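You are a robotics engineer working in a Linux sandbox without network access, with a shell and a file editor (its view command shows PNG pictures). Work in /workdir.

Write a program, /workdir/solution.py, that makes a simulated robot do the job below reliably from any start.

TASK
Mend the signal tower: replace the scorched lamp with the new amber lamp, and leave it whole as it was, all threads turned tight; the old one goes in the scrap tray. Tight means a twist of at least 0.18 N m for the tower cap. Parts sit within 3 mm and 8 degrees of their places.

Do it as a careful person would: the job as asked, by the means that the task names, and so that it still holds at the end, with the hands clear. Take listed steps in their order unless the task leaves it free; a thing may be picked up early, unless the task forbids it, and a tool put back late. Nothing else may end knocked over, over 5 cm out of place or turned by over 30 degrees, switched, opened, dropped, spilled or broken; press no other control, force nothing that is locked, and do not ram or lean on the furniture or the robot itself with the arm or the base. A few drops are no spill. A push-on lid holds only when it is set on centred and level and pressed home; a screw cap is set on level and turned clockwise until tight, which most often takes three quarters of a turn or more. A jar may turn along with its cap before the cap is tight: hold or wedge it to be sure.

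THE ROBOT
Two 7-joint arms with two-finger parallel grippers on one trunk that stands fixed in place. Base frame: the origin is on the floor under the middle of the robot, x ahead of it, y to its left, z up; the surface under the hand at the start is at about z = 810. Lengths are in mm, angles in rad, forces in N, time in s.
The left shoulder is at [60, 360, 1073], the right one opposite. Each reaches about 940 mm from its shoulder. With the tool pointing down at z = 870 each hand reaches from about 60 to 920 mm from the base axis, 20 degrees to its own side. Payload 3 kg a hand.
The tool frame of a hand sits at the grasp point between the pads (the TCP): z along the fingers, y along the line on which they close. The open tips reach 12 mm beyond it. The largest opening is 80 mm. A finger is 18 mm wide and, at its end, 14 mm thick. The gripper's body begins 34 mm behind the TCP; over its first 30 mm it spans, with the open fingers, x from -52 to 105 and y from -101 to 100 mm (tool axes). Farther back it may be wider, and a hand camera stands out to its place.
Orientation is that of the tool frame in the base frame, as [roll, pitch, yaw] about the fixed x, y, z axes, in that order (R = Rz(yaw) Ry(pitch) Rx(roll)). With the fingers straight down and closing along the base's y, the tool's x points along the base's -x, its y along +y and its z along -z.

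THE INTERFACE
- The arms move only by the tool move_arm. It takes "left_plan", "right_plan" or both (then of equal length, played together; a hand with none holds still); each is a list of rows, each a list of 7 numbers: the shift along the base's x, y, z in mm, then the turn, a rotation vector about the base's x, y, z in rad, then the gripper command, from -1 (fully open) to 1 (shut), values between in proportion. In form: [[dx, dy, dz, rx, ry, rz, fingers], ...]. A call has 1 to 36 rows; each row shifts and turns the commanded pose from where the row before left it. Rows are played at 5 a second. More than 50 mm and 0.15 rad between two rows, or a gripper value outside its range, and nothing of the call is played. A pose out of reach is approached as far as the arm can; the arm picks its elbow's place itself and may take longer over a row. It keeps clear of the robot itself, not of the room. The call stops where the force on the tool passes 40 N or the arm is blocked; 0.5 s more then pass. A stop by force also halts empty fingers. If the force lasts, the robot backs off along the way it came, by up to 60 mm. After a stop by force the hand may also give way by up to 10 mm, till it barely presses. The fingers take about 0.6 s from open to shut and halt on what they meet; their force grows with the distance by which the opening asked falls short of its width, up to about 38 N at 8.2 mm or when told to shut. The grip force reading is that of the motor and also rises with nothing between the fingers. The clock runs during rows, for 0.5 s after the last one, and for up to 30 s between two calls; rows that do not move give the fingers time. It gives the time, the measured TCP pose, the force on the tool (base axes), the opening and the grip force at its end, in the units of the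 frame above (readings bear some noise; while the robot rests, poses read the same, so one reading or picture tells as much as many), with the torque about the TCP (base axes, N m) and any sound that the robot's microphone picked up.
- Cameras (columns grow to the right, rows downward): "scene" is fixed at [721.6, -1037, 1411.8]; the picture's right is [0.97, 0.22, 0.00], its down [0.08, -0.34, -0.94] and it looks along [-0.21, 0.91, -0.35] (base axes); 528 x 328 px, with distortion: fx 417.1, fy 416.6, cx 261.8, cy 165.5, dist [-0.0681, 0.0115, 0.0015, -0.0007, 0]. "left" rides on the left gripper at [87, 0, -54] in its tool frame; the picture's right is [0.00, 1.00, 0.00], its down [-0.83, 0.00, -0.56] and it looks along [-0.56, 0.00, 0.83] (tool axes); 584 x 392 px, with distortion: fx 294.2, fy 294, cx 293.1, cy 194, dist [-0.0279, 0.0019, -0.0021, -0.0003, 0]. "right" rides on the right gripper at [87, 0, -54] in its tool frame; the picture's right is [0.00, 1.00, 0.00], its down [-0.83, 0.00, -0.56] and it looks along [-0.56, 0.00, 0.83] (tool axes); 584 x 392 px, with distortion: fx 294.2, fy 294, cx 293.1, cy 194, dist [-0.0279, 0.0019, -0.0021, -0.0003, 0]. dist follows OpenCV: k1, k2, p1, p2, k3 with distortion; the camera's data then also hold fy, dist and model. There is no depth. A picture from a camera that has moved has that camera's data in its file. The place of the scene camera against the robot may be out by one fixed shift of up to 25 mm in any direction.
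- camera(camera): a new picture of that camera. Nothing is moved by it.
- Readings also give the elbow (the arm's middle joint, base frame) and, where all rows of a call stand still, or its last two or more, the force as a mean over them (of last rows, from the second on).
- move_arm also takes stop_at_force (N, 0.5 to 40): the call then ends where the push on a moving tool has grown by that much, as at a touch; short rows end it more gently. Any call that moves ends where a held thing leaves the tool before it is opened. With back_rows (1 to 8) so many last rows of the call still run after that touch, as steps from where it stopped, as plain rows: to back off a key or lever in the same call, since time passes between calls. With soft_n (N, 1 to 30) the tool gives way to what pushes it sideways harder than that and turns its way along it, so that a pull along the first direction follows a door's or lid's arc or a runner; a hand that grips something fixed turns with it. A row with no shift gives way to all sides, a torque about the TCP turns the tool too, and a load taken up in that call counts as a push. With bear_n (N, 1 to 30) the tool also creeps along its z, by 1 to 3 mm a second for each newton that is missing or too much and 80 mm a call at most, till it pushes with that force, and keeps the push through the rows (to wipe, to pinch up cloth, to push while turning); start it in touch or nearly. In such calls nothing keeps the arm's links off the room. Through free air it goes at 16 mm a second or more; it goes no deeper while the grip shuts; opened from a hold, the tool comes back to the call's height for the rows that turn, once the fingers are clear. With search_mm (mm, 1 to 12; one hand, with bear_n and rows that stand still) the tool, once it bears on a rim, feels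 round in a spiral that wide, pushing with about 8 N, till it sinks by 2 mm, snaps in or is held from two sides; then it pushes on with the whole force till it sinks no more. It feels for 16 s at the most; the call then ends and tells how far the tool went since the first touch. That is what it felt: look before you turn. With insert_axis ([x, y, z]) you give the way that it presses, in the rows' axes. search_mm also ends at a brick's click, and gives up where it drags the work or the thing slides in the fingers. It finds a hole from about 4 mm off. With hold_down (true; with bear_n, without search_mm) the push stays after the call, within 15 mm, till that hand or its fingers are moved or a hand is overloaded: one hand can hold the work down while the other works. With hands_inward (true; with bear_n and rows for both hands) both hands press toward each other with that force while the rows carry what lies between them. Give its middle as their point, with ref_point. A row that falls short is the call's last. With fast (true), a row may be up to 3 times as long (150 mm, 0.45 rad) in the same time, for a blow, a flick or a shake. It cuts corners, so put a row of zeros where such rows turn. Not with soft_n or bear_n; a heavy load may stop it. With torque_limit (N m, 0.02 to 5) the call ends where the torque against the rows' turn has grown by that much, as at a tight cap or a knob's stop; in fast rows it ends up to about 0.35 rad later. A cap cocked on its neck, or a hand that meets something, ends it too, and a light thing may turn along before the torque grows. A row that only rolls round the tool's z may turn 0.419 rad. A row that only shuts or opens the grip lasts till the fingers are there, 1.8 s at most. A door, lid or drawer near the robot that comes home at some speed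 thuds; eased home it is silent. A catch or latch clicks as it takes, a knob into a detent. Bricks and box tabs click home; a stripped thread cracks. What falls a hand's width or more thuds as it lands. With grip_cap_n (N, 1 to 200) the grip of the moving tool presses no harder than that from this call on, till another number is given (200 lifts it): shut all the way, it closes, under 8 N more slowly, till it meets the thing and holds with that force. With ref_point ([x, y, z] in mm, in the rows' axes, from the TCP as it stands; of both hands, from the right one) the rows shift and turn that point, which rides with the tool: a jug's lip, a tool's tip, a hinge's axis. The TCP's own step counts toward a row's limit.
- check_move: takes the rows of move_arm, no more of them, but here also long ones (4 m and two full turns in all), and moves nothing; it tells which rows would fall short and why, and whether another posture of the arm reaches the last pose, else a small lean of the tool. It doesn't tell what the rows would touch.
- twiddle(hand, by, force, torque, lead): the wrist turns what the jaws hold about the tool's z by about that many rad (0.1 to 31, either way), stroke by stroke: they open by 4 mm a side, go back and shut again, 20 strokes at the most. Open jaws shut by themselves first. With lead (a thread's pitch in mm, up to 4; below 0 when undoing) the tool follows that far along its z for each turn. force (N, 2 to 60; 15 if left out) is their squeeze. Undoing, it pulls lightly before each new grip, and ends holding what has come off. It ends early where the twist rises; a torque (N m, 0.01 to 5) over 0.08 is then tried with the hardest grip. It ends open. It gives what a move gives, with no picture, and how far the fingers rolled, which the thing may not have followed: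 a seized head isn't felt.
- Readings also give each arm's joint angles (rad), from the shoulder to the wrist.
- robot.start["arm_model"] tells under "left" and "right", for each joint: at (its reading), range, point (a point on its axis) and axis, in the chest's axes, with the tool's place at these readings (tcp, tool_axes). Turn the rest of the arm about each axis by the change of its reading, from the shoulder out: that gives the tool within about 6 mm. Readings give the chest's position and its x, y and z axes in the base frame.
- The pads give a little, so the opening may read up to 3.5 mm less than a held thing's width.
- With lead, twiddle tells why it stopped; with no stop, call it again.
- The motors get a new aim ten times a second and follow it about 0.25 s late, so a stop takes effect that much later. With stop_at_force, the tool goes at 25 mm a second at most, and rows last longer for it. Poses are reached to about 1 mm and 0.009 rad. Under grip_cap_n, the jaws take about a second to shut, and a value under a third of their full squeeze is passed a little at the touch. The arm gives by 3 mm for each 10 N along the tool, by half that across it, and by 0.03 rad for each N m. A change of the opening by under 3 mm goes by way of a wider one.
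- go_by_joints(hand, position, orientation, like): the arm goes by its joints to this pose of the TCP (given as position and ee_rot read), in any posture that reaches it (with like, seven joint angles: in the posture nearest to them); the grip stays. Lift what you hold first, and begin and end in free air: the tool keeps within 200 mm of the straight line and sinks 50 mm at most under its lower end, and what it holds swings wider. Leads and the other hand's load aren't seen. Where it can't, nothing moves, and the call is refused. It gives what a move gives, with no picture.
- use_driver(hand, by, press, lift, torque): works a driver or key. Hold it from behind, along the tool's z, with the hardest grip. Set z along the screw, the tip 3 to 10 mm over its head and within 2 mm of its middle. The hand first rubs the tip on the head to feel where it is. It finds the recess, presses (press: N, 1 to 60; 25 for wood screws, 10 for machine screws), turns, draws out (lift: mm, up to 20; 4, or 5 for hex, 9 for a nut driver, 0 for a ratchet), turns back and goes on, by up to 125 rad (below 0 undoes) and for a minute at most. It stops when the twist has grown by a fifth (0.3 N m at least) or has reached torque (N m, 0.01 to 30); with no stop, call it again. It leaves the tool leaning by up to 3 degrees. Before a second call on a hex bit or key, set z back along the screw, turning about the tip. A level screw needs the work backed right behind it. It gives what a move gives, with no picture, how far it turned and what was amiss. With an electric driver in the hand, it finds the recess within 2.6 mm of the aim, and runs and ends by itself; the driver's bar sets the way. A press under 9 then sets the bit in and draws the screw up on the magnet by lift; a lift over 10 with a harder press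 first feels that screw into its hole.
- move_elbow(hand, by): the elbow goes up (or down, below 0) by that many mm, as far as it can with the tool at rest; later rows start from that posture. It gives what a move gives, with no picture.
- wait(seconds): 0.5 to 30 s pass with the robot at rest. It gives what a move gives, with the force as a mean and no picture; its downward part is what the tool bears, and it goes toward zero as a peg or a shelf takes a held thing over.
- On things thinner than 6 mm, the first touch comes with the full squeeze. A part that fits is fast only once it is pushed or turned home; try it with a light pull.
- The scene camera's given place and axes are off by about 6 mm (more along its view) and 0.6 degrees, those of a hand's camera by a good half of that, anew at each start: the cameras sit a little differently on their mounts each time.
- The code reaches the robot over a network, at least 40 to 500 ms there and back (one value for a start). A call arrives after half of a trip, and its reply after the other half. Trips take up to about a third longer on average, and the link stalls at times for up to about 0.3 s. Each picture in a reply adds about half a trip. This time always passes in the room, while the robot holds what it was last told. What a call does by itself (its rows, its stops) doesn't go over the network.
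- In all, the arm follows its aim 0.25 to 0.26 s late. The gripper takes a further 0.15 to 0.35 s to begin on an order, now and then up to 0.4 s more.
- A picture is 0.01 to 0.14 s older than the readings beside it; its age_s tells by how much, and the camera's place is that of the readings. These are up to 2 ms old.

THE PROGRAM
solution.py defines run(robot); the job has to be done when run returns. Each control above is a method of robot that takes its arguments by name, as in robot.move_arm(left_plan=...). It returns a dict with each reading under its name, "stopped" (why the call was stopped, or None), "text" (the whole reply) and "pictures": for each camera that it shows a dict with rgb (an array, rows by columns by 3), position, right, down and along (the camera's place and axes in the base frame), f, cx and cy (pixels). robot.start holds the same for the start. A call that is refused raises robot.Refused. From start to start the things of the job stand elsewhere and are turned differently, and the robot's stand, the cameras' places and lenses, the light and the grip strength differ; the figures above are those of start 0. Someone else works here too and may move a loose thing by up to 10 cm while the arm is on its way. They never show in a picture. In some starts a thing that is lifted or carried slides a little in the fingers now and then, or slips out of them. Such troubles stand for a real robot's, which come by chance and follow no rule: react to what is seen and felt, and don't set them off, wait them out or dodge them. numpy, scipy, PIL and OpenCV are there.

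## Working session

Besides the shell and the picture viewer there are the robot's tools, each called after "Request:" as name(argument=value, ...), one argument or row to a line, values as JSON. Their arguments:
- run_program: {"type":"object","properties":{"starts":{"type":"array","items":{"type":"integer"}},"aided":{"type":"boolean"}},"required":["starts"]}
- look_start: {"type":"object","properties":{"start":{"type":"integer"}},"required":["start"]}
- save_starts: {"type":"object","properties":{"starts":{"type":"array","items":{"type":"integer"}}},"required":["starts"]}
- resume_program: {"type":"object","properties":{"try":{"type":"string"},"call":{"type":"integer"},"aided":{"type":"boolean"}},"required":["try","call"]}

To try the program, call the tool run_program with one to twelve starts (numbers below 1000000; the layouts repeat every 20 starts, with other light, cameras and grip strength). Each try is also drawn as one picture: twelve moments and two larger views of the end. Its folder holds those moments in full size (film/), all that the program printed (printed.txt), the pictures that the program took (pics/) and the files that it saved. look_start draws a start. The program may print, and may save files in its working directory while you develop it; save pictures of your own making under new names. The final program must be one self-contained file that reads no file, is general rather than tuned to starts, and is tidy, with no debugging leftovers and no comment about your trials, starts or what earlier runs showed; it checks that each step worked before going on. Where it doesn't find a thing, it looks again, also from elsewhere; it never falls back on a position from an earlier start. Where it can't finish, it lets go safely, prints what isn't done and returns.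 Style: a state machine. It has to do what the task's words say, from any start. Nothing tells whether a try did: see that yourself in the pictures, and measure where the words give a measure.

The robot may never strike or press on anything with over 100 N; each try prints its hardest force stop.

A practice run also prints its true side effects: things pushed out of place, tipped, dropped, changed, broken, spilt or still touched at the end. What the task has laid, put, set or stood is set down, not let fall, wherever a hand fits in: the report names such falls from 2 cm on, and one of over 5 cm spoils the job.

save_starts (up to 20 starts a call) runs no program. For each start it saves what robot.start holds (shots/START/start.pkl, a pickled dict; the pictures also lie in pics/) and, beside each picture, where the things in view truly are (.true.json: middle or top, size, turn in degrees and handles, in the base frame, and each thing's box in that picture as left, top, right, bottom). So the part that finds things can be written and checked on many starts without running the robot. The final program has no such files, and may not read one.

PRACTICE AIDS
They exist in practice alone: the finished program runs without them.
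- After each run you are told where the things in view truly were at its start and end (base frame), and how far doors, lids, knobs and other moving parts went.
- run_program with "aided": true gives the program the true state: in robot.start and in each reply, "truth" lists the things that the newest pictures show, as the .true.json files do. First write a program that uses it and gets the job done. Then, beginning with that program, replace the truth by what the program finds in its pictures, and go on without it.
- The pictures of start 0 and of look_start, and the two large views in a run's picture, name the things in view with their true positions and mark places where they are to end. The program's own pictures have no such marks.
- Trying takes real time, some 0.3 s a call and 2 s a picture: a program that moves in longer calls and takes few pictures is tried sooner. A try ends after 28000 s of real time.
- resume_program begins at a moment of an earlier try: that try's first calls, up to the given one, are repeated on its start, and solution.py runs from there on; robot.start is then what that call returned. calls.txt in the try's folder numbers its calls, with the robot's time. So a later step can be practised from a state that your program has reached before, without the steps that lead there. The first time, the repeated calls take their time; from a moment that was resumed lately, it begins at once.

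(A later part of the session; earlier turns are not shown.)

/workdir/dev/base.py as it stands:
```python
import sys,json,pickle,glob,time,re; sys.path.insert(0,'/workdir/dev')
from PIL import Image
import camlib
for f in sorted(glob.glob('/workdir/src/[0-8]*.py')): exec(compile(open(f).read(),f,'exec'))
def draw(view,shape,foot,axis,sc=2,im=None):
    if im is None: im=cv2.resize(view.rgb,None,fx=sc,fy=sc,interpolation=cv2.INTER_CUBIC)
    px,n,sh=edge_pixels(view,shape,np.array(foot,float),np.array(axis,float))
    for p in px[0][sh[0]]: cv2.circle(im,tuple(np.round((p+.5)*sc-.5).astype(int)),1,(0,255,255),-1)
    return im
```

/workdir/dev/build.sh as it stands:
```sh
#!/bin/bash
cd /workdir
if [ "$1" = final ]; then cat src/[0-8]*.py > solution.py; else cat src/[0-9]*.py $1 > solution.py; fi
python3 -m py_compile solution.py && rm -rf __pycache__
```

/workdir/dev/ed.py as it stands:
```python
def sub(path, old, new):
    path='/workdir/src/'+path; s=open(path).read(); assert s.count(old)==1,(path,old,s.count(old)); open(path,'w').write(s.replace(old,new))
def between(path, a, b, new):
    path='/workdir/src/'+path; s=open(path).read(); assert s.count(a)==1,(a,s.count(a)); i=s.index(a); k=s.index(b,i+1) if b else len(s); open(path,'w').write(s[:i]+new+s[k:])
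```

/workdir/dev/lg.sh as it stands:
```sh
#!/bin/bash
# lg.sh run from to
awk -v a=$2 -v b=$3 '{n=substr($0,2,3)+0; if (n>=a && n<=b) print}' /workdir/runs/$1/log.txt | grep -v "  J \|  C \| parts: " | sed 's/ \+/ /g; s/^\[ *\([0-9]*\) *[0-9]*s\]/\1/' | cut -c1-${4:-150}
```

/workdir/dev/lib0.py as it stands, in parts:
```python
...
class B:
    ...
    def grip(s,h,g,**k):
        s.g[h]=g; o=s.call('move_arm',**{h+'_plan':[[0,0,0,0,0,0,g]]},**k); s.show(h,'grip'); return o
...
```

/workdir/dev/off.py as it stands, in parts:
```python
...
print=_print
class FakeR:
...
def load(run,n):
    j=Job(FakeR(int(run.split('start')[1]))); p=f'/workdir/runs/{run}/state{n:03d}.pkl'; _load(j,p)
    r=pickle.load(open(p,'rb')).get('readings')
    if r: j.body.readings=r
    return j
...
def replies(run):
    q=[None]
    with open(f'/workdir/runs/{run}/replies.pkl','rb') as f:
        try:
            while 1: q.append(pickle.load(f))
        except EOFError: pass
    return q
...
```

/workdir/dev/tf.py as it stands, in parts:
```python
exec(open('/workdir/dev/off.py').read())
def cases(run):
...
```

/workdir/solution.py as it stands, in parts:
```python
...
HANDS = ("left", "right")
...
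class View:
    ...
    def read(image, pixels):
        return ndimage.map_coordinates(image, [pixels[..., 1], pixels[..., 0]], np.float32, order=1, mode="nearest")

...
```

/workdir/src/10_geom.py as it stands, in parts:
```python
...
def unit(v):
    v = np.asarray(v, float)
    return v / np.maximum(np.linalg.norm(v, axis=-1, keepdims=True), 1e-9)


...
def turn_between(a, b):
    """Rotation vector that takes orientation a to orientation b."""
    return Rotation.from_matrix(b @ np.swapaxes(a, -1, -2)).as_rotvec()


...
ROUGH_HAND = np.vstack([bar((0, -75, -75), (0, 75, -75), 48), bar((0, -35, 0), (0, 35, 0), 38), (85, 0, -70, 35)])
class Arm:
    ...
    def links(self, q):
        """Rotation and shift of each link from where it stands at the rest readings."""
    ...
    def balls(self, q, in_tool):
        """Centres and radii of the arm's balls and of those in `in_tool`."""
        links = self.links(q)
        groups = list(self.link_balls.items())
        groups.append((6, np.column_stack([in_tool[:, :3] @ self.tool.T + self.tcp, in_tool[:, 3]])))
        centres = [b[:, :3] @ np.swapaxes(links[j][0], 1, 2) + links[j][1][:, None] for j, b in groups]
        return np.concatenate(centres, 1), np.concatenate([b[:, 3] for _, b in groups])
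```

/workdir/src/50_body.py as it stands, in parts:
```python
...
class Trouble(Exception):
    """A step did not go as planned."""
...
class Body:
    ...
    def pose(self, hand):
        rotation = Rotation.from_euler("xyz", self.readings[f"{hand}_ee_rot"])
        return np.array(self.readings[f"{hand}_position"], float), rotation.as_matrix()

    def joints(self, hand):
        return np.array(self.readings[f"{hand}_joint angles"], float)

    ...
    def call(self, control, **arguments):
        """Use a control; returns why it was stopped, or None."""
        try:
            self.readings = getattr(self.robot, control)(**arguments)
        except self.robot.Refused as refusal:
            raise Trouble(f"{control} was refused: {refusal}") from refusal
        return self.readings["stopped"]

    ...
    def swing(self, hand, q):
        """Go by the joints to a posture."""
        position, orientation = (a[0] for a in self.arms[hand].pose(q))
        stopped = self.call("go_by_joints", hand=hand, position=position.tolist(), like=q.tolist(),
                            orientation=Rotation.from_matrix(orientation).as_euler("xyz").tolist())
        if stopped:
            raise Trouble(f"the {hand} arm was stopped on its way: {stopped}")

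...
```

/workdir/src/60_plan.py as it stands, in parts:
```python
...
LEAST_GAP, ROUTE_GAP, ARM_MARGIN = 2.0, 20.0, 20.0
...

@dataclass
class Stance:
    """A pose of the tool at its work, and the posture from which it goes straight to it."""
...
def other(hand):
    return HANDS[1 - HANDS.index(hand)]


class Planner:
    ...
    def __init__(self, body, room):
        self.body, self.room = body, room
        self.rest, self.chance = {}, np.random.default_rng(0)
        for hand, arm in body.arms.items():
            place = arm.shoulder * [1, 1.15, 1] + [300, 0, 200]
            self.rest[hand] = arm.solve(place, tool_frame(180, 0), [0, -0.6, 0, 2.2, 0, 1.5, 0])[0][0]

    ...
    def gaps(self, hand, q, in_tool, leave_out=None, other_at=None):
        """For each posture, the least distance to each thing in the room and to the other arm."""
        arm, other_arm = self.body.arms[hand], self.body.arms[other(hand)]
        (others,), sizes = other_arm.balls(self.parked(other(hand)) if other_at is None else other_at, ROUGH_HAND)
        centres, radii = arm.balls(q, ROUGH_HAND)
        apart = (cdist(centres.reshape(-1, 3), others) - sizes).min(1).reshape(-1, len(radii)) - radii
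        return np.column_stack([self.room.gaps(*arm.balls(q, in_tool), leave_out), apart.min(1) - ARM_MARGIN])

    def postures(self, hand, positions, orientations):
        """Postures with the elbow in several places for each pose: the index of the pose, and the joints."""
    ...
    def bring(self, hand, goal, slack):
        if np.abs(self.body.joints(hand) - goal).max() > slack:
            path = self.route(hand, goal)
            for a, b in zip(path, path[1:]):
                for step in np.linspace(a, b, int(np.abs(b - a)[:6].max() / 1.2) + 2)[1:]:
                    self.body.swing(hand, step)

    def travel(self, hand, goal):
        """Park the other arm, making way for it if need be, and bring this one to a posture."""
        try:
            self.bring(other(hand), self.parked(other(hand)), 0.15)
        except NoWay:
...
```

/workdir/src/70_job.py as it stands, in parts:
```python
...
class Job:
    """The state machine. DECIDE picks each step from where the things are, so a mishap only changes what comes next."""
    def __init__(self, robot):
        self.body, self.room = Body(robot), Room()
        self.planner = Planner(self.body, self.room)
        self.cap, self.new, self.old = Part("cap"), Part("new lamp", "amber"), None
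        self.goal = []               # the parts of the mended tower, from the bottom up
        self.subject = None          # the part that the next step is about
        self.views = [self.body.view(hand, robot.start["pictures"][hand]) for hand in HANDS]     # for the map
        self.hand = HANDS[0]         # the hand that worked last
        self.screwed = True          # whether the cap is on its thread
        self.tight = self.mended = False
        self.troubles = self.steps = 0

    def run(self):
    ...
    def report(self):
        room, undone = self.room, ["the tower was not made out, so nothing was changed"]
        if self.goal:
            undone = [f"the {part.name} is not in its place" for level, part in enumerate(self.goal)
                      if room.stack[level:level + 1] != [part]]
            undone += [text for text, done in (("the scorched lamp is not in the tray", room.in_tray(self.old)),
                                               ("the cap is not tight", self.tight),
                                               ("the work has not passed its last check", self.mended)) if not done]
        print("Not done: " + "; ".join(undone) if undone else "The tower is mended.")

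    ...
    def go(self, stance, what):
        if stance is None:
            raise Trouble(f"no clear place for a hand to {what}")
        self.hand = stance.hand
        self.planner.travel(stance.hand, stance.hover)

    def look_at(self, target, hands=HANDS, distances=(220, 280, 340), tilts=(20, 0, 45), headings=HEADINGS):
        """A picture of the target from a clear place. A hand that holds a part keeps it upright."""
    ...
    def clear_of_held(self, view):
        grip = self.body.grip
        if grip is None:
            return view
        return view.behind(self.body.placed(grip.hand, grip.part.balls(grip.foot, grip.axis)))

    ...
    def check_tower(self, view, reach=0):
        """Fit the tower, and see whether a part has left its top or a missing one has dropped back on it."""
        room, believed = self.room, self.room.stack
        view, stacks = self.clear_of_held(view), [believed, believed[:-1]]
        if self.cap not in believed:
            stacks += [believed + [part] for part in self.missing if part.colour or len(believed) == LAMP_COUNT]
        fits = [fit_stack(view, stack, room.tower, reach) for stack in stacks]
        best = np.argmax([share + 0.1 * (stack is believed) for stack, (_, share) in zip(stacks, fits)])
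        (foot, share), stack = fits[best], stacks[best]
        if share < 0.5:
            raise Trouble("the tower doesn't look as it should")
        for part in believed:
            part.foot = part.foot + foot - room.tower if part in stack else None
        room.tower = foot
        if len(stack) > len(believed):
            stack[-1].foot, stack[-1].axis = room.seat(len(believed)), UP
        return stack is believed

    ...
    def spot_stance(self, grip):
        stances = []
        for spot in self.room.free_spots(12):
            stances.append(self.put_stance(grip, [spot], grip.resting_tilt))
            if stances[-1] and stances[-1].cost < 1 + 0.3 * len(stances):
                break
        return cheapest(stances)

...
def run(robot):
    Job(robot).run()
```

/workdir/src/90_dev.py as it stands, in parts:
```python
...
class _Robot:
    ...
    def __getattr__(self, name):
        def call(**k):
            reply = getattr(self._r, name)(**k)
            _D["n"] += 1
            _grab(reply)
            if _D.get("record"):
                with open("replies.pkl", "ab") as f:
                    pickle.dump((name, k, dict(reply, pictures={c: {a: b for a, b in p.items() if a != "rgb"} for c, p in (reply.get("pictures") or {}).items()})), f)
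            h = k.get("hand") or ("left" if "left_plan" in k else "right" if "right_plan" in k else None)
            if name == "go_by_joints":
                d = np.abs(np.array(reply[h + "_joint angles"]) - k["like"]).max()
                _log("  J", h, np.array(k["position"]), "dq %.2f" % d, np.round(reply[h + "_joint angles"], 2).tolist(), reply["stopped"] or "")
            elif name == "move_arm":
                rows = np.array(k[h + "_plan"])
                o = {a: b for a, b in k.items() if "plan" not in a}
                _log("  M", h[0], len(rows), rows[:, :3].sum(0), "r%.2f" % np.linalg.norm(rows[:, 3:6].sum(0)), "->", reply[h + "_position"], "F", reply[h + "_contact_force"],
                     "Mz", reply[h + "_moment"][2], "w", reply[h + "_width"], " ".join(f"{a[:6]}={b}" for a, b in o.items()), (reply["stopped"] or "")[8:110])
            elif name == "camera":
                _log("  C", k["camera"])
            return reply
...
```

```bash
cd /workdir; python3 - <<'E'
exec(open('/workdir/dev/ed.py').read())
sub('50_body.py','''@dataclass
class Grip:''','''class Refusal(Trouble):
    """The robot did not take an order."""


@dataclass
class Grip:''')
sub('50_body.py','raise Trouble(f"{control} was refused','raise Refusal(f"{control} was refused')
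sub('60_plan.py','''        self.rest, self.chance = {}, np.random.default_rng(0)
''','''        self.rest, self.chance = {}, np.random.default_rng(0)
        self.refused = {hand: [] for hand in HANDS}      # postures to which the robot would not go
''')
sub('60_plan.py','''        """For each posture, the least distance to each thing in the room and to the other arm."""''','''        """For each posture, the distance to each thing in the room, to the other arm and to refused postures."""''')
sub('60_plan.py','''        return np.column_stack([self.room.gaps(*arm.balls(q, in_tool), leave_out), apart.min(1) - ARM_MARGIN])
''','''        return np.column_stack([self.room.gaps(*arm.balls(q, in_tool), leave_out), apart.min(1) - ARM_MARGIN,
                                *(200 * (np.abs(q - posture).max(1) - 0.15) for posture in self.refused[hand])])
''')
sub('60_plan.py','''                    self.body.swing(hand, step)
''','''                    try:
                        self.body.swing(hand, step)
                    except Refusal:
                        self.refused[hand].append(step)
                        raise
''')
sub('70_job.py','''        view, stacks = self.clear_of_held(view), [believed, believed[:-1]]
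''','''        if not believed:
            return True
        view, stacks = self.clear_of_held(view), [believed, believed[:-1] or believed]
''')
sub('70_job.py','''        self.tight = self.mended = False
''','''        self.tight = self.mended = False     # what the program has made sure of
''')
sub('70_job.py','("the cap is not tight", self.tight)','("the cap has not been tightened", self.tight)')
E
cat src/10_geom.py; dev/build.sh final; awk 'length>120 {print FILENAME": "FNR": "length}' src/[0-8]*.py; python3 -m pyflakes solution.py 2>&1 | head
```

```text
# ---------------------------------------------------------------- geometry

UP = np.array([0.0, 0.0, 1.0])


def unit(v):
    v = np.asarray(v, float)
    return v / np.maximum(np.linalg.norm(v, axis=-1, keepdims=True), 1e-9)


def turn(rotvec):
    return Rotation.from_rotvec(rotvec).as_matrix()


def turn_between(a, b):
    """Rotation vector that takes orientation a to orientation b."""
    return Rotation.from_matrix(b @ np.swapaxes(a, -1, -2)).as_rotvec()


def circles(axis, radii, count=24):
    """Points on circles round the axis, one row for each radius."""
    across = unit(np.cross(axis, [0.0, 1.0, 0.0] if abs(axis[1]) < 0.9 else [1.0, 0.0, 0.0]))
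    angle = np.linspace(0, 2 * np.pi, count, endpoint=False)[:, None]
    return np.multiply.outer(radii, np.cos(angle) * across + np.sin(angle) * np.cross(axis, across))


def tool_frame(heading, tilt):
    """Tool with its jaws level and its camera toward `heading`, leaning away from it by `tilt` (degrees)."""
    h, t = np.broadcast_arrays(np.radians(heading), np.radians(tilt))
    x = np.stack([np.cos(t) * np.cos(h), np.cos(t) * np.sin(h), np.sin(t)], -1)
    z = np.stack([np.sin(t) * np.cos(h), np.sin(t) * np.sin(h), -np.cos(t)], -1)
    return np.stack([x, np.cross(z, x), z], -1)


def bar(a, b, radius):
    """A row of balls (x, y, z, radius) from a to b."""
    a, b = np.asarray(a, float), np.asarray(b, float)
    n = int(np.ceil(np.linalg.norm(b - a) / max(0.7 * radius, 7.0))) + 1
    return np.column_stack([np.linspace(a, b, n), np.full(n, float(radius))])


def hand_balls(opening):
    """The gripper with its camera, as balls in the tool frame."""
    bars = [bar((0, -84, z), (0, 84, z), 21) for z in (-58, -86)]
    bars += [bar((x, -94, -44), (x, 94, -44), 8) for x in (-12, 12)]
    bars += [bar((-43, -6, z), (-43, 6, z), 11) for z in (-55, -67, -78)]
    bars += [bar((28, 0, -98), (80, 0, -74), 7), bar((89, -4, -68), (89, 4, -68), 19)]
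    bars += [bar((0, -100, -112), (0, 100, -112), 12)]
    for side in (-1, 1):
        y = side * opening / 2
        bars += [bar((x, y + side * 7, 4), (x, y + side * 7, -4), 7) for x in (-3.5, 3.5)]
        bars += [bar((0, y + side * 11, -13), (0, y + side * 16, -30), 10)]
    return np.vstack(bars)


ROUGH_HAND = np.vstack([bar((0, -75, -75), (0, 75, -75), 48), bar((0, -35, 0), (0, 35, 0), 38), (85, 0, -70, 35)])


class Arm:
    """Kinematics of one arm for many postures at once, and the balls that cover its links."""

    def __init__(self, model, chest, chest_axes):
        axes = np.array(chest_axes, float)
        self.rest = np.array(model["at"])
        self.low, self.high = np.array(model["range"]).T
        self.points = np.array(model["point"]) @ axes + chest
        self.axes = unit(np.array(model["axis"]) @ axes)
        self.tcp = np.array(model["tcp"]) @ axes + chest
        self.tool = Rotation.from_matrix((np.array(model["tool_axes"]) @ axes).T).as_matrix()
        self.shoulder = self.points[0]
        self.cross = np.array([np.cross(np.eye(3), a) for a in self.axes])
        outward = np.sign(self.shoulder[1])
        elbow, wrist, side = self.points[3], self.points[5], -outward * self.axes[5]
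        fore = self.axes[4] * np.sign(self.axes[4] @ (wrist - elbow))
        y, z = outward * self.tool[:, 1], self.tool[:, 2]
        self.link_balls = {
            2: bar(self.shoulder, self.points[2], 62),
            3: np.vstack([bar(elbow - 55 * self.axes[3], elbow + 55 * self.axes[3], 60),
                          bar(elbow, wrist - 290 * fore, 60)]),
            4: np.vstack([bar(wrist - 290 * fore, wrist - 215 * fore + 10 * side, 58),
                          bar(wrist - 190 * fore + 40 * side, wrist - 130 * fore + 75 * side, 38),
                          bar(wrist - 130 * fore + 80 * side, wrist - 40 * fore + 88 * side, 36),
                          bar(wrist + 40 * side, wrist + 78 * side, 53)]),
            5: np.vstack([bar(wrist - 5 * side, wrist + 10 * side, 51),
                          bar(self.tcp - 250 * z, self.tcp - 190 * z, 47),
                          bar(wrist, self.tcp - 215 * z, 46)]),
            6: np.vstack([bar(self.tcp - 170 * z, self.tcp - 135 * z, 46),
                          bar(self.tcp - 135 * z + 35 * y, self.tcp - 133 * z + 66 * y, 25)]),
        }

    def links(self, q):
        """Rotation and shift of each link from where it stands at the rest readings."""
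        angle = np.atleast_2d(q) - self.rest
        rot, shift, out = np.eye(3), np.zeros(3), []
        for j, k in enumerate(self.cross):
            a = angle[:, j, None, None]
            step = np.eye(3) + np.sin(a) * k + (1 - np.cos(a)) * (k @ k)
            shift = shift + (rot @ (self.points[j] - step @ self.points[j])[..., None])[..., 0]
            rot = rot @ step
            out.append((rot, shift))
        return out

    def pose(self, q):
        rot, shift = self.links(q)[6]
        return rot @ self.tcp + shift, rot @ self.tool

    def solve(self, position, orientation, seed, rounds=40):
        """Postures near the seeds that reach the poses, and which of them do."""
        q = np.array(np.atleast_2d(seed), float)
        for i in range(rounds + 1):
            links = self.links(q)
            tcp = links[6][0] @ self.tcp + links[6][1]
            miss = np.hstack([(position - tcp) / 300, turn_between(links[6][0] @ self.tool, orientation)])
            size = np.linalg.norm(miss, axis=1)
            if i == rounds or size.max() < 5e-4:
                return q, size < 3e-3
            axes = np.stack([r @ a for (r, _), a in zip(links, self.axes)], 1)
            points = np.stack([r @ p + s for (r, s), p in zip(links, self.points)], 1)
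            jac = np.concatenate([np.cross(axes, tcp[:, None] - points) / 300, axes], 2)
            miss *= np.minimum(1, 0.5 / np.maximum(size, 1e-9))[:, None]
            normal = np.swapaxes(jac, 1, 2) @ jac + 2e-3 * np.eye(6)
            step = (jac @ np.linalg.solve(normal, miss[..., None]))[..., 0]
            q = np.clip(q + step, self.low + JOINT_MARGIN, self.high - JOINT_MARGIN)

    def balls(self, q, in_tool):
        """Centres and radii of the arm's balls and of those in `in_tool`."""
        links = self.links(q)
        groups = list(self.link_balls.items())
        groups.append((6, np.column_stack([in_tool[:, :3] @ self.tool.T + self.tcp, in_tool[:, 3]])))
        centres = [b[:, :3] @ np.swapaxes(links[j][0], 1, 2) + links[j][1][:, None] for j, b in groups]
        return np.concatenate(centres, 1), np.concatenate([b[:, 3] for _, b in groups])
src/20_vision.py: 154: 121
src/30_find.py: 124: 121
src/60_plan.py: 126: 123
python3.13: No module named pyflakes
```

```bash
cd /workdir; ls dev; ls runs/017_start5 runs/019_start5 runs/016_start5 | tr '\n' ' '; tail -42 runs/017_start5/solution.py; tail -4 runs/017_start5/calls.txt; head -3 runs/017_start5/log.txt | cut -c1-200; dev/lg.sh 017_start5 138 150
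```

```text
base.py
build.sh
camlib.py
crop.png
crop.py
desk.png
e1.py
e10.py
e2.py
e3.py
e4.py
e5.py
e6.py
e7.py
e8.py
e9.py
ed.py
ends.pkl
f1.py
f2.py
fake.py
held.pkl
held_data.py
lg.sh
lib0.py
low.pkl
m.png
m_left0.png
m_left1.png
m_right0.png
m_right1.png
m_scene0.png
m_scene1.png
mont.py
moved.py
off.py
p1.py
pp.sh
summ.py
t.py
t2.py
t3.py
t4.py
t5.py
tf.py
tg.py
th.py
runs/016_start5: calls.txt film film.png log.txt map.png pics printed.txt replies.pkl solution.py start.pkl state025.pkl state072.pkl state081.pkl state091.pkl state099.pkl state109.pkl state117.pkl state132.pkl state139.pkl state150.pkl state162.pkl state170.pkl state183.pkl state191.pkl state206.pkl state273.pkl state279.pkl  runs/017_start5: calls.txt film film.png log.txt pics printed.txt replies.pkl solution.py start.pkl  runs/019_start5: calls.txt film film.png log.txt pics printed.txt replies.pkl solution.py start.pkl     if RESUME:
        path = f"/workdir/runs/{RESUME[0]}/state{RESUME[1]:03d}.pkl"
        _load(job, path)
        job.body.readings = pickle.load(open(path, "rb"))["readings"]
        job.find = lambda: State.DECIDE
    try:
        _experiment(job) if "_experiment" in globals() else job.run()
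    except Exception:
        print(traceback.format_exc())
    print("END mended", job.mended, "troubles", job.troubles, "t", "real %.0f" % (time.time() - _D["t0"]))

RESUME = ("016_start5", 109)
def _experiment(job):
    body, room = job.body, job.room
    Job.notice = lambda self, view: None
    def shots(part, label):
        for k, (d, t, h) in enumerate(((240, 0, 180), (260, 45, 20), (420, 20, 90))):
            job.look_at(part.middle, distances=(d, d + 50), tilts=(t, 20), heading=h)
            _log("SHOT", label, _true(part.name), part.middle, part.axis)
    def turn_over(part, label, pick):
        place = part.middle - part.rise(part.axis) * UP
        options = []
        for hand in HANDS:
            for foot, axis, headings in ways_to_hold(part, 54, HEADINGS):
                g = Grip(hand, part, foot, axis)
                s = job.put_stance(g, [place], 54, headings=headings)
                if s and pick(g):
                    options.append((s.cost, s, g))
        _, s, g = min(options, key=lambda o: o[0])
        job.go(s, "take"); body.set_fingers(job.hand, 80)
        t = _true(part.name)
        body.look(job.hand)
        shift = (np.array(_true(part.name)["centre"]) - part.middle) * [1, 1, 0]
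        _log("shift", shift)
        part.foot = part.foot + shift
        job.come_down(s.position + shift, s.orientation); job.close_on(part.name); job.take_up(part)
        Grip.resting_tilt = property(lambda s: -33.0)
        job.set_down(job.spot_stance(body.grip))
        shots(part, label)
    for part in (job.goal[3], job.cap):
        turn_over(part, part.name + " lying", lambda g: True)
        turn_over(part, part.name + " inverted", lambda g: g.tilt > 100)
215 519.2 s move_arm
216 522.3 s move_arm
217 523.3 s move_arm
218 525.1 s move_arm
[109  369s]   go take left h50 t54 cost 0.44
[110  371s]   J right [ 511.9  -21.8 1087.1] dq 0.02 [0.59, 0.04, 0.05, 1.98, -0.0, 1.13, -0.75] 
[111  372s]   J right [ 359.9 -413.8 1272.9] dq 0.00 [-0.04, -0.76, -0.08, 2.23, -0.06, 1.67, -0.1] 
139 SHOT red lamp lying {'name': 'red lamp', 'centre': [514.0, -26.0, 834.0], 'size': [50.0, 50.0, 43.0], 'yaw': 70.0, 'tilt': 90, 'foot_top_z': [799.
139 go look from left h20 t45 cost 1.03
145 SHOT red lamp lying {'name': 'red lamp', 'centre': [514.0, -26.0, 834.0], 'size': [50.0, 50.0, 43.0], 'yaw': 70.0, 'tilt': 90, 'foot_top_z': [799.
145 go look from left h80 t20 cost 1.52
148 SHOT red lamp lying {'name': 'red lamp', 'centre': [514.0, -26.0, 834.0], 'size': [50.0, 50.0, 43.0], 'yaw': 70.0, 'tilt': 90, 'foot_top_z': [799.
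148 go take right h160 t54 cost 2.91
```

```bash
cd /workdir; cat > dev/e11.py <<'E'

RESUME = ("016_start5", 109)
def _experiment(job):
    job.body.call("wait", seconds=0.5)
    job.body.grip = None
    for part in (job.goal[3], job.cap):
        part.foot = part.axis = None
    job.run()
E
dev/build.sh dev/e11.py; sed -n 200,218p runs/017_start5/calls.txt | tr '\n' ';'; dev/lg.sh 017_start5 200 220 120; tail -3 runs/019_start5/calls.txt
```

```text
200 489.9 s camera;201 493.8 s go_by_joints;202 496.6 s go_by_joints;203 499.2 s go_by_joints;204 500.4 s wait;205 500.6 s camera;206 504.3 s go_by_joints;207 506.9 s go_by_joints;208 510.0 s go_by_joints;209 511.3 s wait;210 511.6 s camera;211 514.6 s go_by_joints;212 515.8 s go_by_joints;213 517.0 s wait;214 517.3 s camera;215 519.2 s move_arm;216 522.3 s move_arm;217 523.3 s move_arm;218 525.1 s move_arm;200 SHOT cap lying {'name': 'tower cap', 'centre': [536.0, 217.0, 822.0], 'size': [50.0, 50.0, 24.0], 'yaw': -1.0, 'tilt
200 go look from right h20 t45 cost 1.08
205 SHOT cap lying {'name': 'tower cap', 'centre': [536.0, 217.0, 822.0], 'size': [50.0, 50.0, 24.0], 'yaw': -1.0, 'tilt
205 go look from left h100 t20 cost 1.51
210 SHOT cap lying {'name': 'tower cap', 'centre': [536.0, 217.0, 822.0], 'size': [50.0, 50.0, 24.0], 'yaw': -1.0, 'tilt
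210 go take left h50 t54 cost 1.09
214 shift [-19.9 -10.7 -0. ]
215 M l 1 [-19.9 -10.8 0. ] r0.01 -> [536.9, 216.0, 893.7] F [-0.2, 0.0, -0.2] Mz -0.01 w 80.1 stop_a=6.0 
216 M l 3 [ -0.9 1. -57.8] r0.00 -> [535.2, 217.0, 837.0] F [-0.4, 1.3, 0.2] Mz 0.05 w 80.1 stop_a=6.0 
217 M l 1 [ 0.8 0. -1.1] r0.00 -> [535.2, 217.1, 836.1] F [0.2, -0.4, 0.2] Mz -0.05 w 80.1 
218 M l 1 [0. 0. 0.] r0.00 -> [535.5, 217.4, 836.1] F [-0.6, 0.0, -0.6] Mz 0.01 w 7.8 
218 !! Traceback (most recent call last):
218 !! END mended False troubles 0 t real 594
241 568.2 s go_by_joints
242 569.4 s wait
243 569.7 s camera
```

Request:
resume_program(
  try="017_start5",
  call=210,
  aided=true,
)

```text
start 5: the program ran to its end; ended at 1146 s after 246 calls; force stops 0; side effects: none; picture: runs/023_start5/film.png
truly, at the start (base frame, mm): blue lamp middle [630.0, 80.0, 916.0], turned -90.0 degrees; green lamp middle [630.0, 80.0, 954.0], turned -90.0 degrees; amber lamp middle [724.0, 109.0, 831.0], turned -74.0 degrees; red lamp middle [630.0, 80.0, 1030.0], turned -90.0 degrees; tower cap middle [630.0, 80.0, 1059.0], turned -90.0 degrees; scorched lamp middle [630.0, 80.0, 992.0], turned -90.0 degrees; scrap tray top [650.0, -150.0, 814.0], turned -93.0 degrees; scrap tray middle [650.0, -150.0, 825.0], turned -93.0 degrees; near mouse wheel middle [850.0, 214.0, 1142.0], turned to 0.0 degrees (shut 0.0, open 360.0)
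truly, at the end (base frame, mm): blue lamp middle [630.0, 80.0, 916.0], turned -90.0 degrees; green lamp middle [630.0, 80.0, 954.0], turned -90.0 degrees; amber lamp middle [630.0, 80.0, 992.0], turned 144.0 degrees; red lamp middle [630.0, 80.0, 1030.0], turned -63.0 degrees; tower cap middle [630.0, 80.0, 1059.0], turned -148.0 degrees; scorched lamp middle [639.0, -149.0, 835.0], turned -170.0 degrees; scrap tray top [650.0, -150.0, 814.0], turned -93.0 degrees
truly, parts that move: near mouse wheel turns from 0 (shut) to 360 (open) degrees: 0 at the start, 0 to 0 on the way, 0 at the end; near computer button slides from 0 (shut) to 2 (open) mm: -0 at the start, -0 to -0 on the way, -0 at the end; stabiliser button slides from 0 (shut) to 2 (open) mm: -0 at the start, -0 to -0 on the way, -0 at the end; near monitor button slides from 0 (shut) to 2 (open) mm: -0 at the start, -0 to -0 on the way, -0 at the end; near monitor turns from 0 (shut) to 15 (open) degrees: -0 at the start, -0 to -0 on the way, -0 at the end
[152] PARK: go_by_joints was refused: it found no way there; nothing moved
[155] PARK: go_by_joints was refused: it found no way there; nothing moved
[159] PARK: go_by_joints was refused: it found no way there; nothing moved
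[352] The tower is mended.
[352] END mended True troubles 3 t real 1088
```

```bash
cd /workdir; grep -v "  C \|  M " runs/023_start5/log.txt | sed 's/ \+/ /g; s/^\[ *\([0-9]*\) *[0-9]*s\]/\1/' | cut -c1-170 | awk '$1<=235' | grep -v "  J\| J " | head -120; echo; awk '{n=substr($0,2,3)+0; if (n>=146 && n<=166) print}' runs/023_start5/log.txt | grep " J \|!!\| go " | cut -c1-170
```

```text
110 SEARCH 
110 go look from left h-180 t20 cost 1.20
113 parts: red lamp [512.3 -23.6 853.9] err [ 1.3 -0.6 1.4] tilt 180.0/180; cap [573.6 223.5 835.9] err [-2. -2.8 0.9] tilt 90.0/90; new lamp [725.1 107.7 810. ] err [ 1.
113 TAKE scorched lamp
113 go take the scorched lamp left h80 t46 cost 0.49
116 tower [630. 78.7 895.9] [ 0. -1.3 0.4] standing:0.98 standing:0.27
121 SCRAP 
121 go look from left h0 t46 cost 0.89
125 parts: scorched lamp ?; red lamp [512.3 -23.6 853.9] err [ 1.3 -0.6 1.4] tilt 180.0/180; cap [573.6 223.5 835.9] err [-2. -2.8 0.9] tilt 90.0/90; new lamp [725.1 107.
125 go set a part down left h0 t46 cost 0.79
128 grip [-18.3 0. 19.2] tilt 46.0 err [-0.6 -0.2 0.6] tilt 0.3/0 held:0.91
128 parts: scorched lamp ?; red lamp [512.3 -23.6 853.9] err [ 1.3 -0.6 1.4] tilt 180.0/180; cap [573.6 223.5 835.9] err [-2. -2.8 0.9] tilt 90.0/90; new lamp [725.1 107.
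130 gap 1.2
135 parts: scorched lamp [ 638.2 -150.1 814. ] err [-0.8 -1.1 0.5] tilt 0.0/0; red lamp [512.3 -23.6 853.9] err [ 1.3 -0.6 1.4] tilt 180.0/180; cap [573.6 223.5 835.9] er
135 TAKE new lamp
135 go take the new lamp left h-15 t10 cost 1.85
139 parts: scorched lamp [ 638.2 -150.1 814. ] err [-0.8 -1.1 0.5] tilt 0.0/0; red lamp [512.3 -23.6 853.9] err [ 1.3 -0.6 1.4] tilt 180.0/180; cap [573.6 223.5 835.9] er
139 TAKE new lamp
139 go take the new lamp right h110 t32 cost 1.61
146 parts: scorched lamp [ 638.2 -150.1 814. ] err [-0.8 -1.1 0.5] tilt 0.0/0; red lamp [512.3 -23.6 853.9] err [ 1.3 -0.6 1.4] tilt 180.0/180; cap [573.6 223.5 835.9] er
151 THREAD 
151 PARK 
151 go set a part down right h60 t32 cost 0.44
152 !! PARK: go_by_joints was refused: it found no way there; nothing moved
152 RECOVER 
152 go look from right h120 t32 cost 0.95
155 tower [630.4 80. 895.9] [ 0.4 -0. 0.4] standing:0.90 standing:0.28
155 parts: scorched lamp [ 638.2 -150.1 814. ] err [-0.8 -1.1 0.5] tilt 0.0/0; red lamp [511.6 -23.7 853.9] err [ 0.6 -0.7 1.4] tilt 180.0/180; cap [574.3 224.9 835.9] er
155 THREAD 
155 PARK 
155 go set a part down right h20 t32 cost 1.17
155 !! PARK: go_by_joints was refused: it found no way there; nothing moved
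155 RECOVER 
155 go look from right h120 t32 cost 0.94
158 tower [630.3 80. 895.9] [0.3 0. 0.4] standing:0.94 standing:0.28
158 parts: scorched lamp [ 638.2 -150.1 814. ] err [-0.8 -1.1 0.5] tilt 0.0/0; red lamp [511.3 -23.5 853.9] err [ 0.3 -0.5 1.4] tilt 180.0/180; cap [574.2 225. 835.9] err
158 THREAD 
158 PARK 
158 go set a part down right h50 t32 cost 1.64
159 !! PARK: go_by_joints was refused: it found no way there; nothing moved
159 RECOVER 
159 go look from right h120 t32 cost 0.94
162 tower [630.2 80. 895.9] [0.2 0. 0.4] standing:0.91 standing:0.27
162 parts: scorched lamp [ 638.2 -150.1 814. ] err [-0.8 -1.1 0.5] tilt 0.0/0; red lamp [511.2 -23.4 853.9] err [ 0.2 -0.4 1.4] tilt 180.0/180; cap [574. 225. 835.9] err 
162 THREAD 
162 PARK 
162 go set a part down right h-140 t32 cost 0.32
165 grip [-14.6 -0. 22.7] tilt 31.8 err [-0.2 -0. 1.4] tilt 0.2/0 held:0.91
165 parts: scorched lamp [ 638.2 -150.1 814. ] err [-0.8 -1.1 0.5] tilt 0.0/0; red lamp [511.2 -23.4 853.9] err [ 0.2 -0.4 1.4] tilt 180.0/180; cap [574. 225. 835.9] err 
168 gap 0.6
172 parts: scorched lamp [ 638.2 -150.1 814. ] err [-0.8 -1.1 0.5] tilt 0.0/0; red lamp [511.2 -23.4 853.9] err [ 0.2 -0.4 1.4] tilt 180.0/180; cap [574. 225. 835.9] err 
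172 TAKE new lamp
172 go take the new lamp right h-140 t46 cost 0.44
175 parts: scorched lamp [ 638.2 -150.1 814. ] err [-0.8 -1.1 0.5] tilt 0.0/0; red lamp [511.2 -23.4 853.9] err [ 0.2 -0.4 1.4] tilt 180.0/180; cap [574. 225. 835.9] err 
182 THREAD 
182 go look from right h-40 t46 cost 0.93
186 tower [630.8 79.9 895.9] [ 0.8 -0.1 0.4] standing:0.93 standing:0.38
186 go set the new lamp on right h-40 t46 cost 0.44
190 grip [-18.4 0. 19.5] tilt 46.1 err [ 0.3 -0.5 1.4] tilt 0.1/0 held:0.88
192 gap 1.1
196 tower [630.8 79.7 895.9] [ 0.8 -0.3 0.4] standing:0.98 standing:0.26
196 TAKE red lamp
196 go take the red lamp right h-80 t-29 cost 0.40
201 parts: scorched lamp [ 638.2 -150.1 814. ] err [-0.8 -1.1 0.5] tilt 0.0/0; red lamp [511.7 -23.9 853.9] err [ 0.7 -0.9 1.4] tilt 180.0/180; cap [559.4 207. 835.9] err
206 THREAD 
206 PARK 
206 go set a part down right h-40 t52 cost 0.40
211 grip [ -8. -0. -12.7] tilt 150.9 err [-0.2 -0.5 -0.2] tilt 99.0/99 held:0.94
211 parts: scorched lamp [ 638.2 -150.1 814. ] err [-0.8 -1.1 0.5] tilt 0.0/0; red lamp ?; cap [559.4 207. 835.9] err [-0.2 -1.4 0.9] tilt 90.0/90 tray [ 649.4 -150.5 810
216 gap -2.6
220 parts: scorched lamp [ 638.2 -150.1 814. ] err [-0.8 -1.1 0.5] tilt 0.0/0; red lamp [489.7 -6.3 835.9] err [0.2 0. 0.9] tilt 90.0/90; cap [559.4 207. 835.9] err [-0.2
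220 TAKE red lamp
220 go look from left h140 t-20 cost 0.83
227 parts: scorched lamp ?; red lamp [489.3 -6.4 835.9] err [-0.2 -0.1 0.9] tilt 90.0/90; cap [559.4 207. 835.9] err [-0.2 -1.4 0.9] tilt 90.0/90 tray [ 657.2 -155.2 810.
227 go take the red lamp left h-40 t-5 cost 0.68
230 parts: scorched lamp ?; red lamp [489.7 -7.2 835.9] err [ 0.3 -0.9 0.9] tilt 90.0/90; cap [559.4 207. 835.9] err [-0.2 -1.4 0.9] tilt 90.0/90 tray [ 657.2 -155.2 810.
235 THREAD 
235 go look from left h60 t-5 cost 0.85

[151  475s]   go set a part down right h60 t32 cost 0.44
[152  479s]   J right [ 741.6   -4.8 1080.3] dq 0.01 [0.26, 0.78, 0.16, 0.96, 0.45, 1.4, 1.51] 
[152  480s] !! PARK: go_by_joints was refused: it found no way there; nothing moved
[152  480s]   go look from right h120 t32 cost 0.95
[153  481s]   J right [ 666.9   15.4 1101.3] dq 0.01 [0.31, 0.56, 0.14, 1.25, 0.48, 1.41, 1.38] 
[155  490s]   go set a part down right h20 t32 cost 1.17
[155  496s] !! PARK: go_by_joints was refused: it found no way there; nothing moved
[155  496s]   go look from right h120 t32 cost 0.94
[156  497s]   J right [ 667.3   16.7 1101.3] dq 0.01 [0.32, 0.57, 0.14, 1.24, 0.48, 1.41, 1.39] 
[158  506s]   go set a part down right h50 t32 cost 1.64
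[159  512s]   J right [ 667.    16.6 1150.5] dq 0.00 [0.31, 0.57, 0.14, 1.12, 0.47, 1.52, 1.44] 
[159  512s] !! PARK: go_by_joints was refused: it found no way there; nothing moved
[159  512s]   go look from right h120 t32 cost 0.94
[160  514s]   J right [ 667.2   16.8 1101.3] dq 0.01 [0.32, 0.57, 0.14, 1.24, 0.48, 1.4, 1.39] 
[162  523s]   go set a part down right h-140 t32 cost 0.32
[163  530s]   J right [ 503.5 -192.4  898.4] dq 0.03 [0.43, 0.33, -0.01, 2.06, -0.14, 1.29, -0.2] 
```

View /workdir/runs/023_start5/film.png

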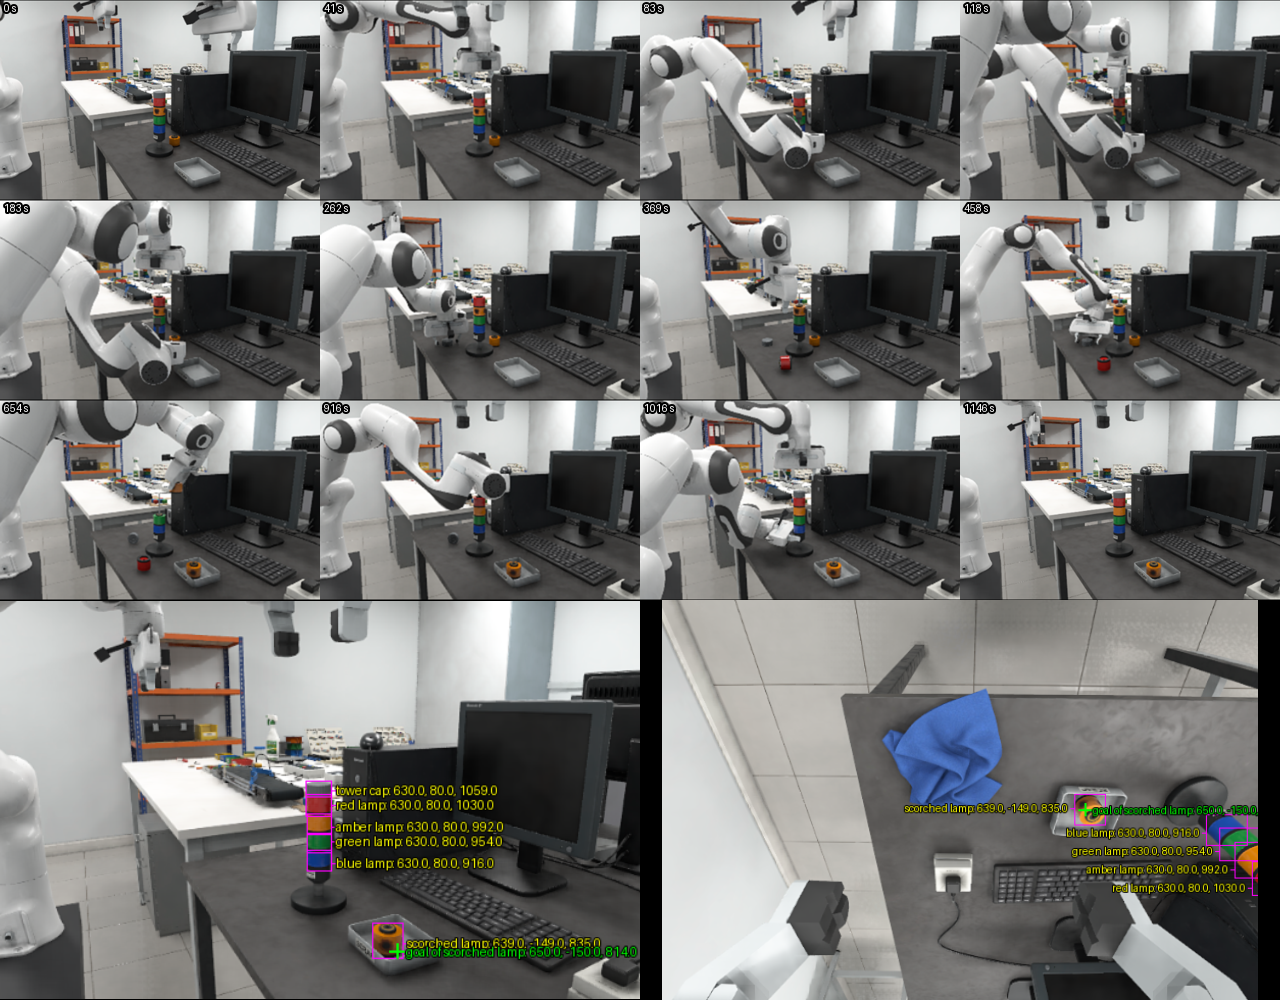

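```bash
cd /workdir; cat > /tmp/t5.py <<'E'
exec(open('/workdir/dev/off.py').read())
def feats(j,h,a,b,o):
    arm,oa=j.body.arms[h],j.body.arms[other(h)]
    q=np.linspace(a,b,21); P,R=arm.pose(q)
    (oc,),orad=oa.balls(o,ROUGH_HAND); c,r=arm.balls(q,ROUGH_HAND)
    gap=((cdist(c.reshape(-1,3),oc)-orad).min(1).reshape(-1,len(r))-r).min()
    d=unit(P[-1]-P[0]); dev=np.linalg.norm(np.cross(P-P[0],d),axis=1).max()
    sink=min(P[0,2],P[-1,2])-P[:,2].min()
    trunk=(np.linalg.norm(c[...,:2],axis=-1)-r).min()
    el=arm.links(q)[3]; E=el[0]@arm.points[3]+el[1]
    side=np.sign(arm.shoulder[1])
    return dict(gap=gap,dev=dev,sink=sink,trunk=trunk,elbow_y=(side*E[:,1]).min(),tcp_y=(side*P[:,1]).min(),dq=np.abs(b-a).max(),q0=q[:,0].max(),zmax=P[:,2].max(),turn=np.linalg.norm(turn_between(R[0],R[-1])),
      tiltmax=np.degrees(np.arccos(-R[:,2,2])).max())
rows=[]
for run in sorted(glob.glob('/workdir/runs/02[023]_*')):
    run=run.split('/')[-1]; q=replies(run); j=Job(FakeR(int(run.split('start')[1]))); last=None
    for r in q[1:]:
        if r[0]=='go_by_joints' and last:
            h=r[1]['hand']; rows.append(feats(j,h,np.array(last[h+'_joint angles']),np.array(r[2][h+'_joint angles']),np.array(last[other(h)+'_joint angles'])))
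        if r[0]!='camera': last=r[2]
print(len(rows))
np.set_printoptions(precision=2)
for k in rows[0]: print(k,np.percentile([r[k] for r in rows],[0,1,5,50,95,99,100]))
for run,n,fn in (('022_start32',141,'s'),('022_start36',120,'s'),('023_start5',151,'p'),('023_start5',155,'p'),('023_start5',158,'p')):
    j=load(run,n); steps=[]; h=j.body.grip.hand
    j.body.swing=lambda h,q: steps.append((h,q))
    j.body.look=lambda h: None
    if fn=='s': j.look_at(j.room.tray[0])
    else:
        if n>151: j.planner.refused[h]=bad[2:]
        if n==151: j.room.shunned=[]
        j.go(j.spot_stance(j.body.grip),'x')
    last=j.body.joints(h)
    if n==141: bad=[]
    k={141:1,120:1,151:1,155:0,158:1}[n]
    for i,(hh,qq) in enumerate(steps):
        print('  ','REF' if i==k else '   ',hh,np.round(qq,2).tolist(),j.body.arms[hh].pose(qq)[0][0].round(),{a:round(float(b),1) for a,b in feats(j,hh,last,qq,j.body.joints(other(hh))).items()}); last=qq
    bad.append(steps[k][1])
E
timeout 570 python3 -u /tmp/t5.py
```

```text
1204
gap [ 28.49  42.34  57.7  241.45 462.85 504.56 535.23]
dev [  0.     0.     0.31  12.12  58.88  81.53 149.3 ]
sink [ 0.    0.    0.    0.    1.49  8.5  21.47]
trunk [ 80.64 104.96 120.77 221.2  284.32 302.95 303.22]
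elbow_y [ 80.97  93.73 115.58 270.45 360.01 361.59 396.92]
tcp_y [-262.39 -224.95 -152.04   20.74  305.74  375.47  414.63]
dq [0.   0.   0.1  0.65 1.71 2.44 3.11]
q0 [-0.24 -0.04  0.08  0.61  1.14  1.21  1.3 ]
zmax [ 884.91  913.85  946.35 1145.43 1281.12 1308.97 1334.91]
turn [0.   0.   0.   0.42 2.1  2.8  3.14]
tiltmax [ 0.04  0.1   0.2  39.98 83.05 83.84 86.3 ]
[  0   12s]   go look from left h0 t46 cost 0.95
       left [0.47, 0.48, 0.18, 1.3, -0.04, 1.21, -0.31] [ 654.  -64. 1127.] {'gap': 231.1, 'dev': 14.4, 'sink': 7.5, 'trunk': 236.0, 'elbow_y': 247.5, 'tcp_y': -63.8, 'dq': 1.7, 'q0': 0.5, 'zmax': 1127.1, 'turn': 2.3, 'tiltmax': 46.0}
   REF left [0.83, 0.47, 0.13, 1.19, -0.79, 1.07, -1.97] [ 603. -202. 1246.] {'gap': 71.5, 'dev': 8.5, 'sink': 0.0, 'trunk': 163.2, 'elbow_y': 193.0, 'tcp_y': -202.3, 'dq': 1.7, 'q0': 0.8, 'zmax': 1246.4, 'turn': 2.3, 'tiltmax': 46.1}
       left [0.88, 0.74, -0.02, 1.51, -1.14, 0.64, -1.39] [ 603. -202.  916.] {'gap': 46.4, 'dev': 24.1, 'sink': 0.0, 'trunk': 162.6, 'elbow_y': 149.4, 'tcp_y': -217.1, 'dq': 0.6, 'q0': 0.9, 'zmax': 1246.4, 'turn': 0.0, 'tiltmax': 48.4}
[  0   13s]   go look from left h0 t46 cost 0.96
       left [0.42, 0.39, 0.16, 1.35, 0.0, 1.25, -0.4] [ 656.  -17. 1160.] {'gap': 265.8, 'dev': 13.1, 'sink': 0.2, 'trunk': 240.6, 'elbow_y': 267.6, 'tcp_y': -17.1, 'dq': 1.7, 'q0': 0.4, 'zmax': 1160.0, 'turn': 2.3, 'tiltmax': 46.4}
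   REF left [0.79, 0.34, 0.12, 1.23, -0.73, 1.11, -2.07] [ 601. -152. 1316.] {'gap': 122.5, 'dev': 9.4, 'sink': 0.0, 'trunk': 175.0, 'elbow_y': 223.9, 'tcp_y': -151.7, 'dq': 1.7, 'q0': 0.8, 'zmax': 1316.3, 'turn': 2.3, 'tiltmax': 46.4}
       left [0.85, 0.63, -0.05, 1.69, -1.24, 0.56, -1.31] [ 601. -152.  916.] {'gap': 81.5, 'dev': 38.7, 'sink': 0.0, 'trunk': 171.9, 'elbow_y': 172.0, 'tcp_y': -172.7, 'dq': 0.8, 'q0': 0.9, 'zmax': 1316.3, 'turn': 0.0, 'tiltmax': 50.4}
[  0   15s]   go x right h60 t32 cost 0.44
       right [0.26, 0.79, 0.16, 0.95, 0.45, 1.41, 1.51] [ 742.   -5. 1080.] {'gap': 397.7, 'dev': 7.7, 'sink': 0.0, 'trunk': 297.9, 'elbow_y': 248.7, 'tcp_y': -44.4, 'dq': 0.4, 'q0': 0.3, 'zmax': 1080.3, 'turn': 0.0, 'tiltmax': 32.3}
   REF right [0.74, 0.73, 0.38, 1.19, -0.32, 0.71, -3.04] [ 512.  348. 1088.] {'gap': 47.4, 'dev': 39.1, 'sink': 15.8, 'trunk': 169.8, 'elbow_y': 155.5, 'tcp_y': -348.5, 'dq': 4.6, 'q0': 0.7, 'zmax': 1088.4, 'turn': 0.9, 'tiltmax': 31.9}
       right [0.78, 0.95, 0.28, 1.29, -0.4, 0.39, -2.98] [512. 348. 898.] {'gap': 47.4, 'dev': 7.6, 'sink': 0.0, 'trunk': 169.8, 'elbow_y': 128.9, 'tcp_y': -353.4, 'dq': 0.3, 'q0': 0.8, 'zmax': 1088.4, 'turn': 0.0, 'tiltmax': 31.8}
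[  0   17s]   go x right h20 t32 cost 1.17
   REF right [1.42, 0.55, -0.89, 1.13, 0.26, 1.1, -2.83] [ 602.  175. 1283.] {'gap': 99.7, 'dev': 33.0, 'sink': 1.3, 'trunk': 116.0, 'elbow_y': 162.9, 'tcp_y': -174.7, 'dq': 4.2, 'q0': 1.4, 'zmax': 1283.1, 'turn': 1.7, 'tiltmax': 31.8}
       right [1.12, 1.15, -0.62, 1.07, 0.48, 0.56, -2.87] [705. 212. 898.] {'gap': 68.8, 'dev': 38.7, 'sink': 0.0, 'trunk': 113.3, 'elbow_y': 96.9, 'tcp_y': -232.6, 'dq': 0.6, 'q0': 1.4, 'zmax': 1283.1, 'turn': 0.0, 'tiltmax': 33.0}
[  0   20s]   go x right h50 t32 cost 1.64
       right [0.31, 0.57, 0.14, 1.11, 0.47, 1.52, 1.44] [ 667.   17. 1151.] {'gap': 338.7, 'dev': 0.8, 'sink': 0.0, 'trunk': 284.2, 'elbow_y': 274.5, 'tcp_y': -17.1, 'dq': 0.1, 'q0': 0.3, 'zmax': 1150.5, 'turn': 0.0, 'tiltmax': 31.7}
   REF right [0.99, 1.03, -0.03, 0.8, -0.04, 0.76, -3.01] [ 564.  372. 1018.] {'gap': 81.9, 'dev': 51.0, 'sink': 0.0, 'trunk': 140.8, 'elbow_y': 99.5, 'tcp_y': -372.4, 'dq': 4.5, 'q0': 1.0, 'zmax': 1150.5, 'turn': 1.2, 'tiltmax': 31.8}
       right [0.99, 1.18, -0.04, 0.84, -0.05, 0.58, -3.0] [564. 372. 898.] {'gap': 81.9, 'dev': 2.6, 'sink': 0.0, 'trunk': 140.8, 'elbow_y': 91.1, 'tcp_y': -374.5, 'dq': 0.2, 'q0': 1.0, 'zmax': 1018.4, 'turn': 0.0, 'tiltmax': 31.8}
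```

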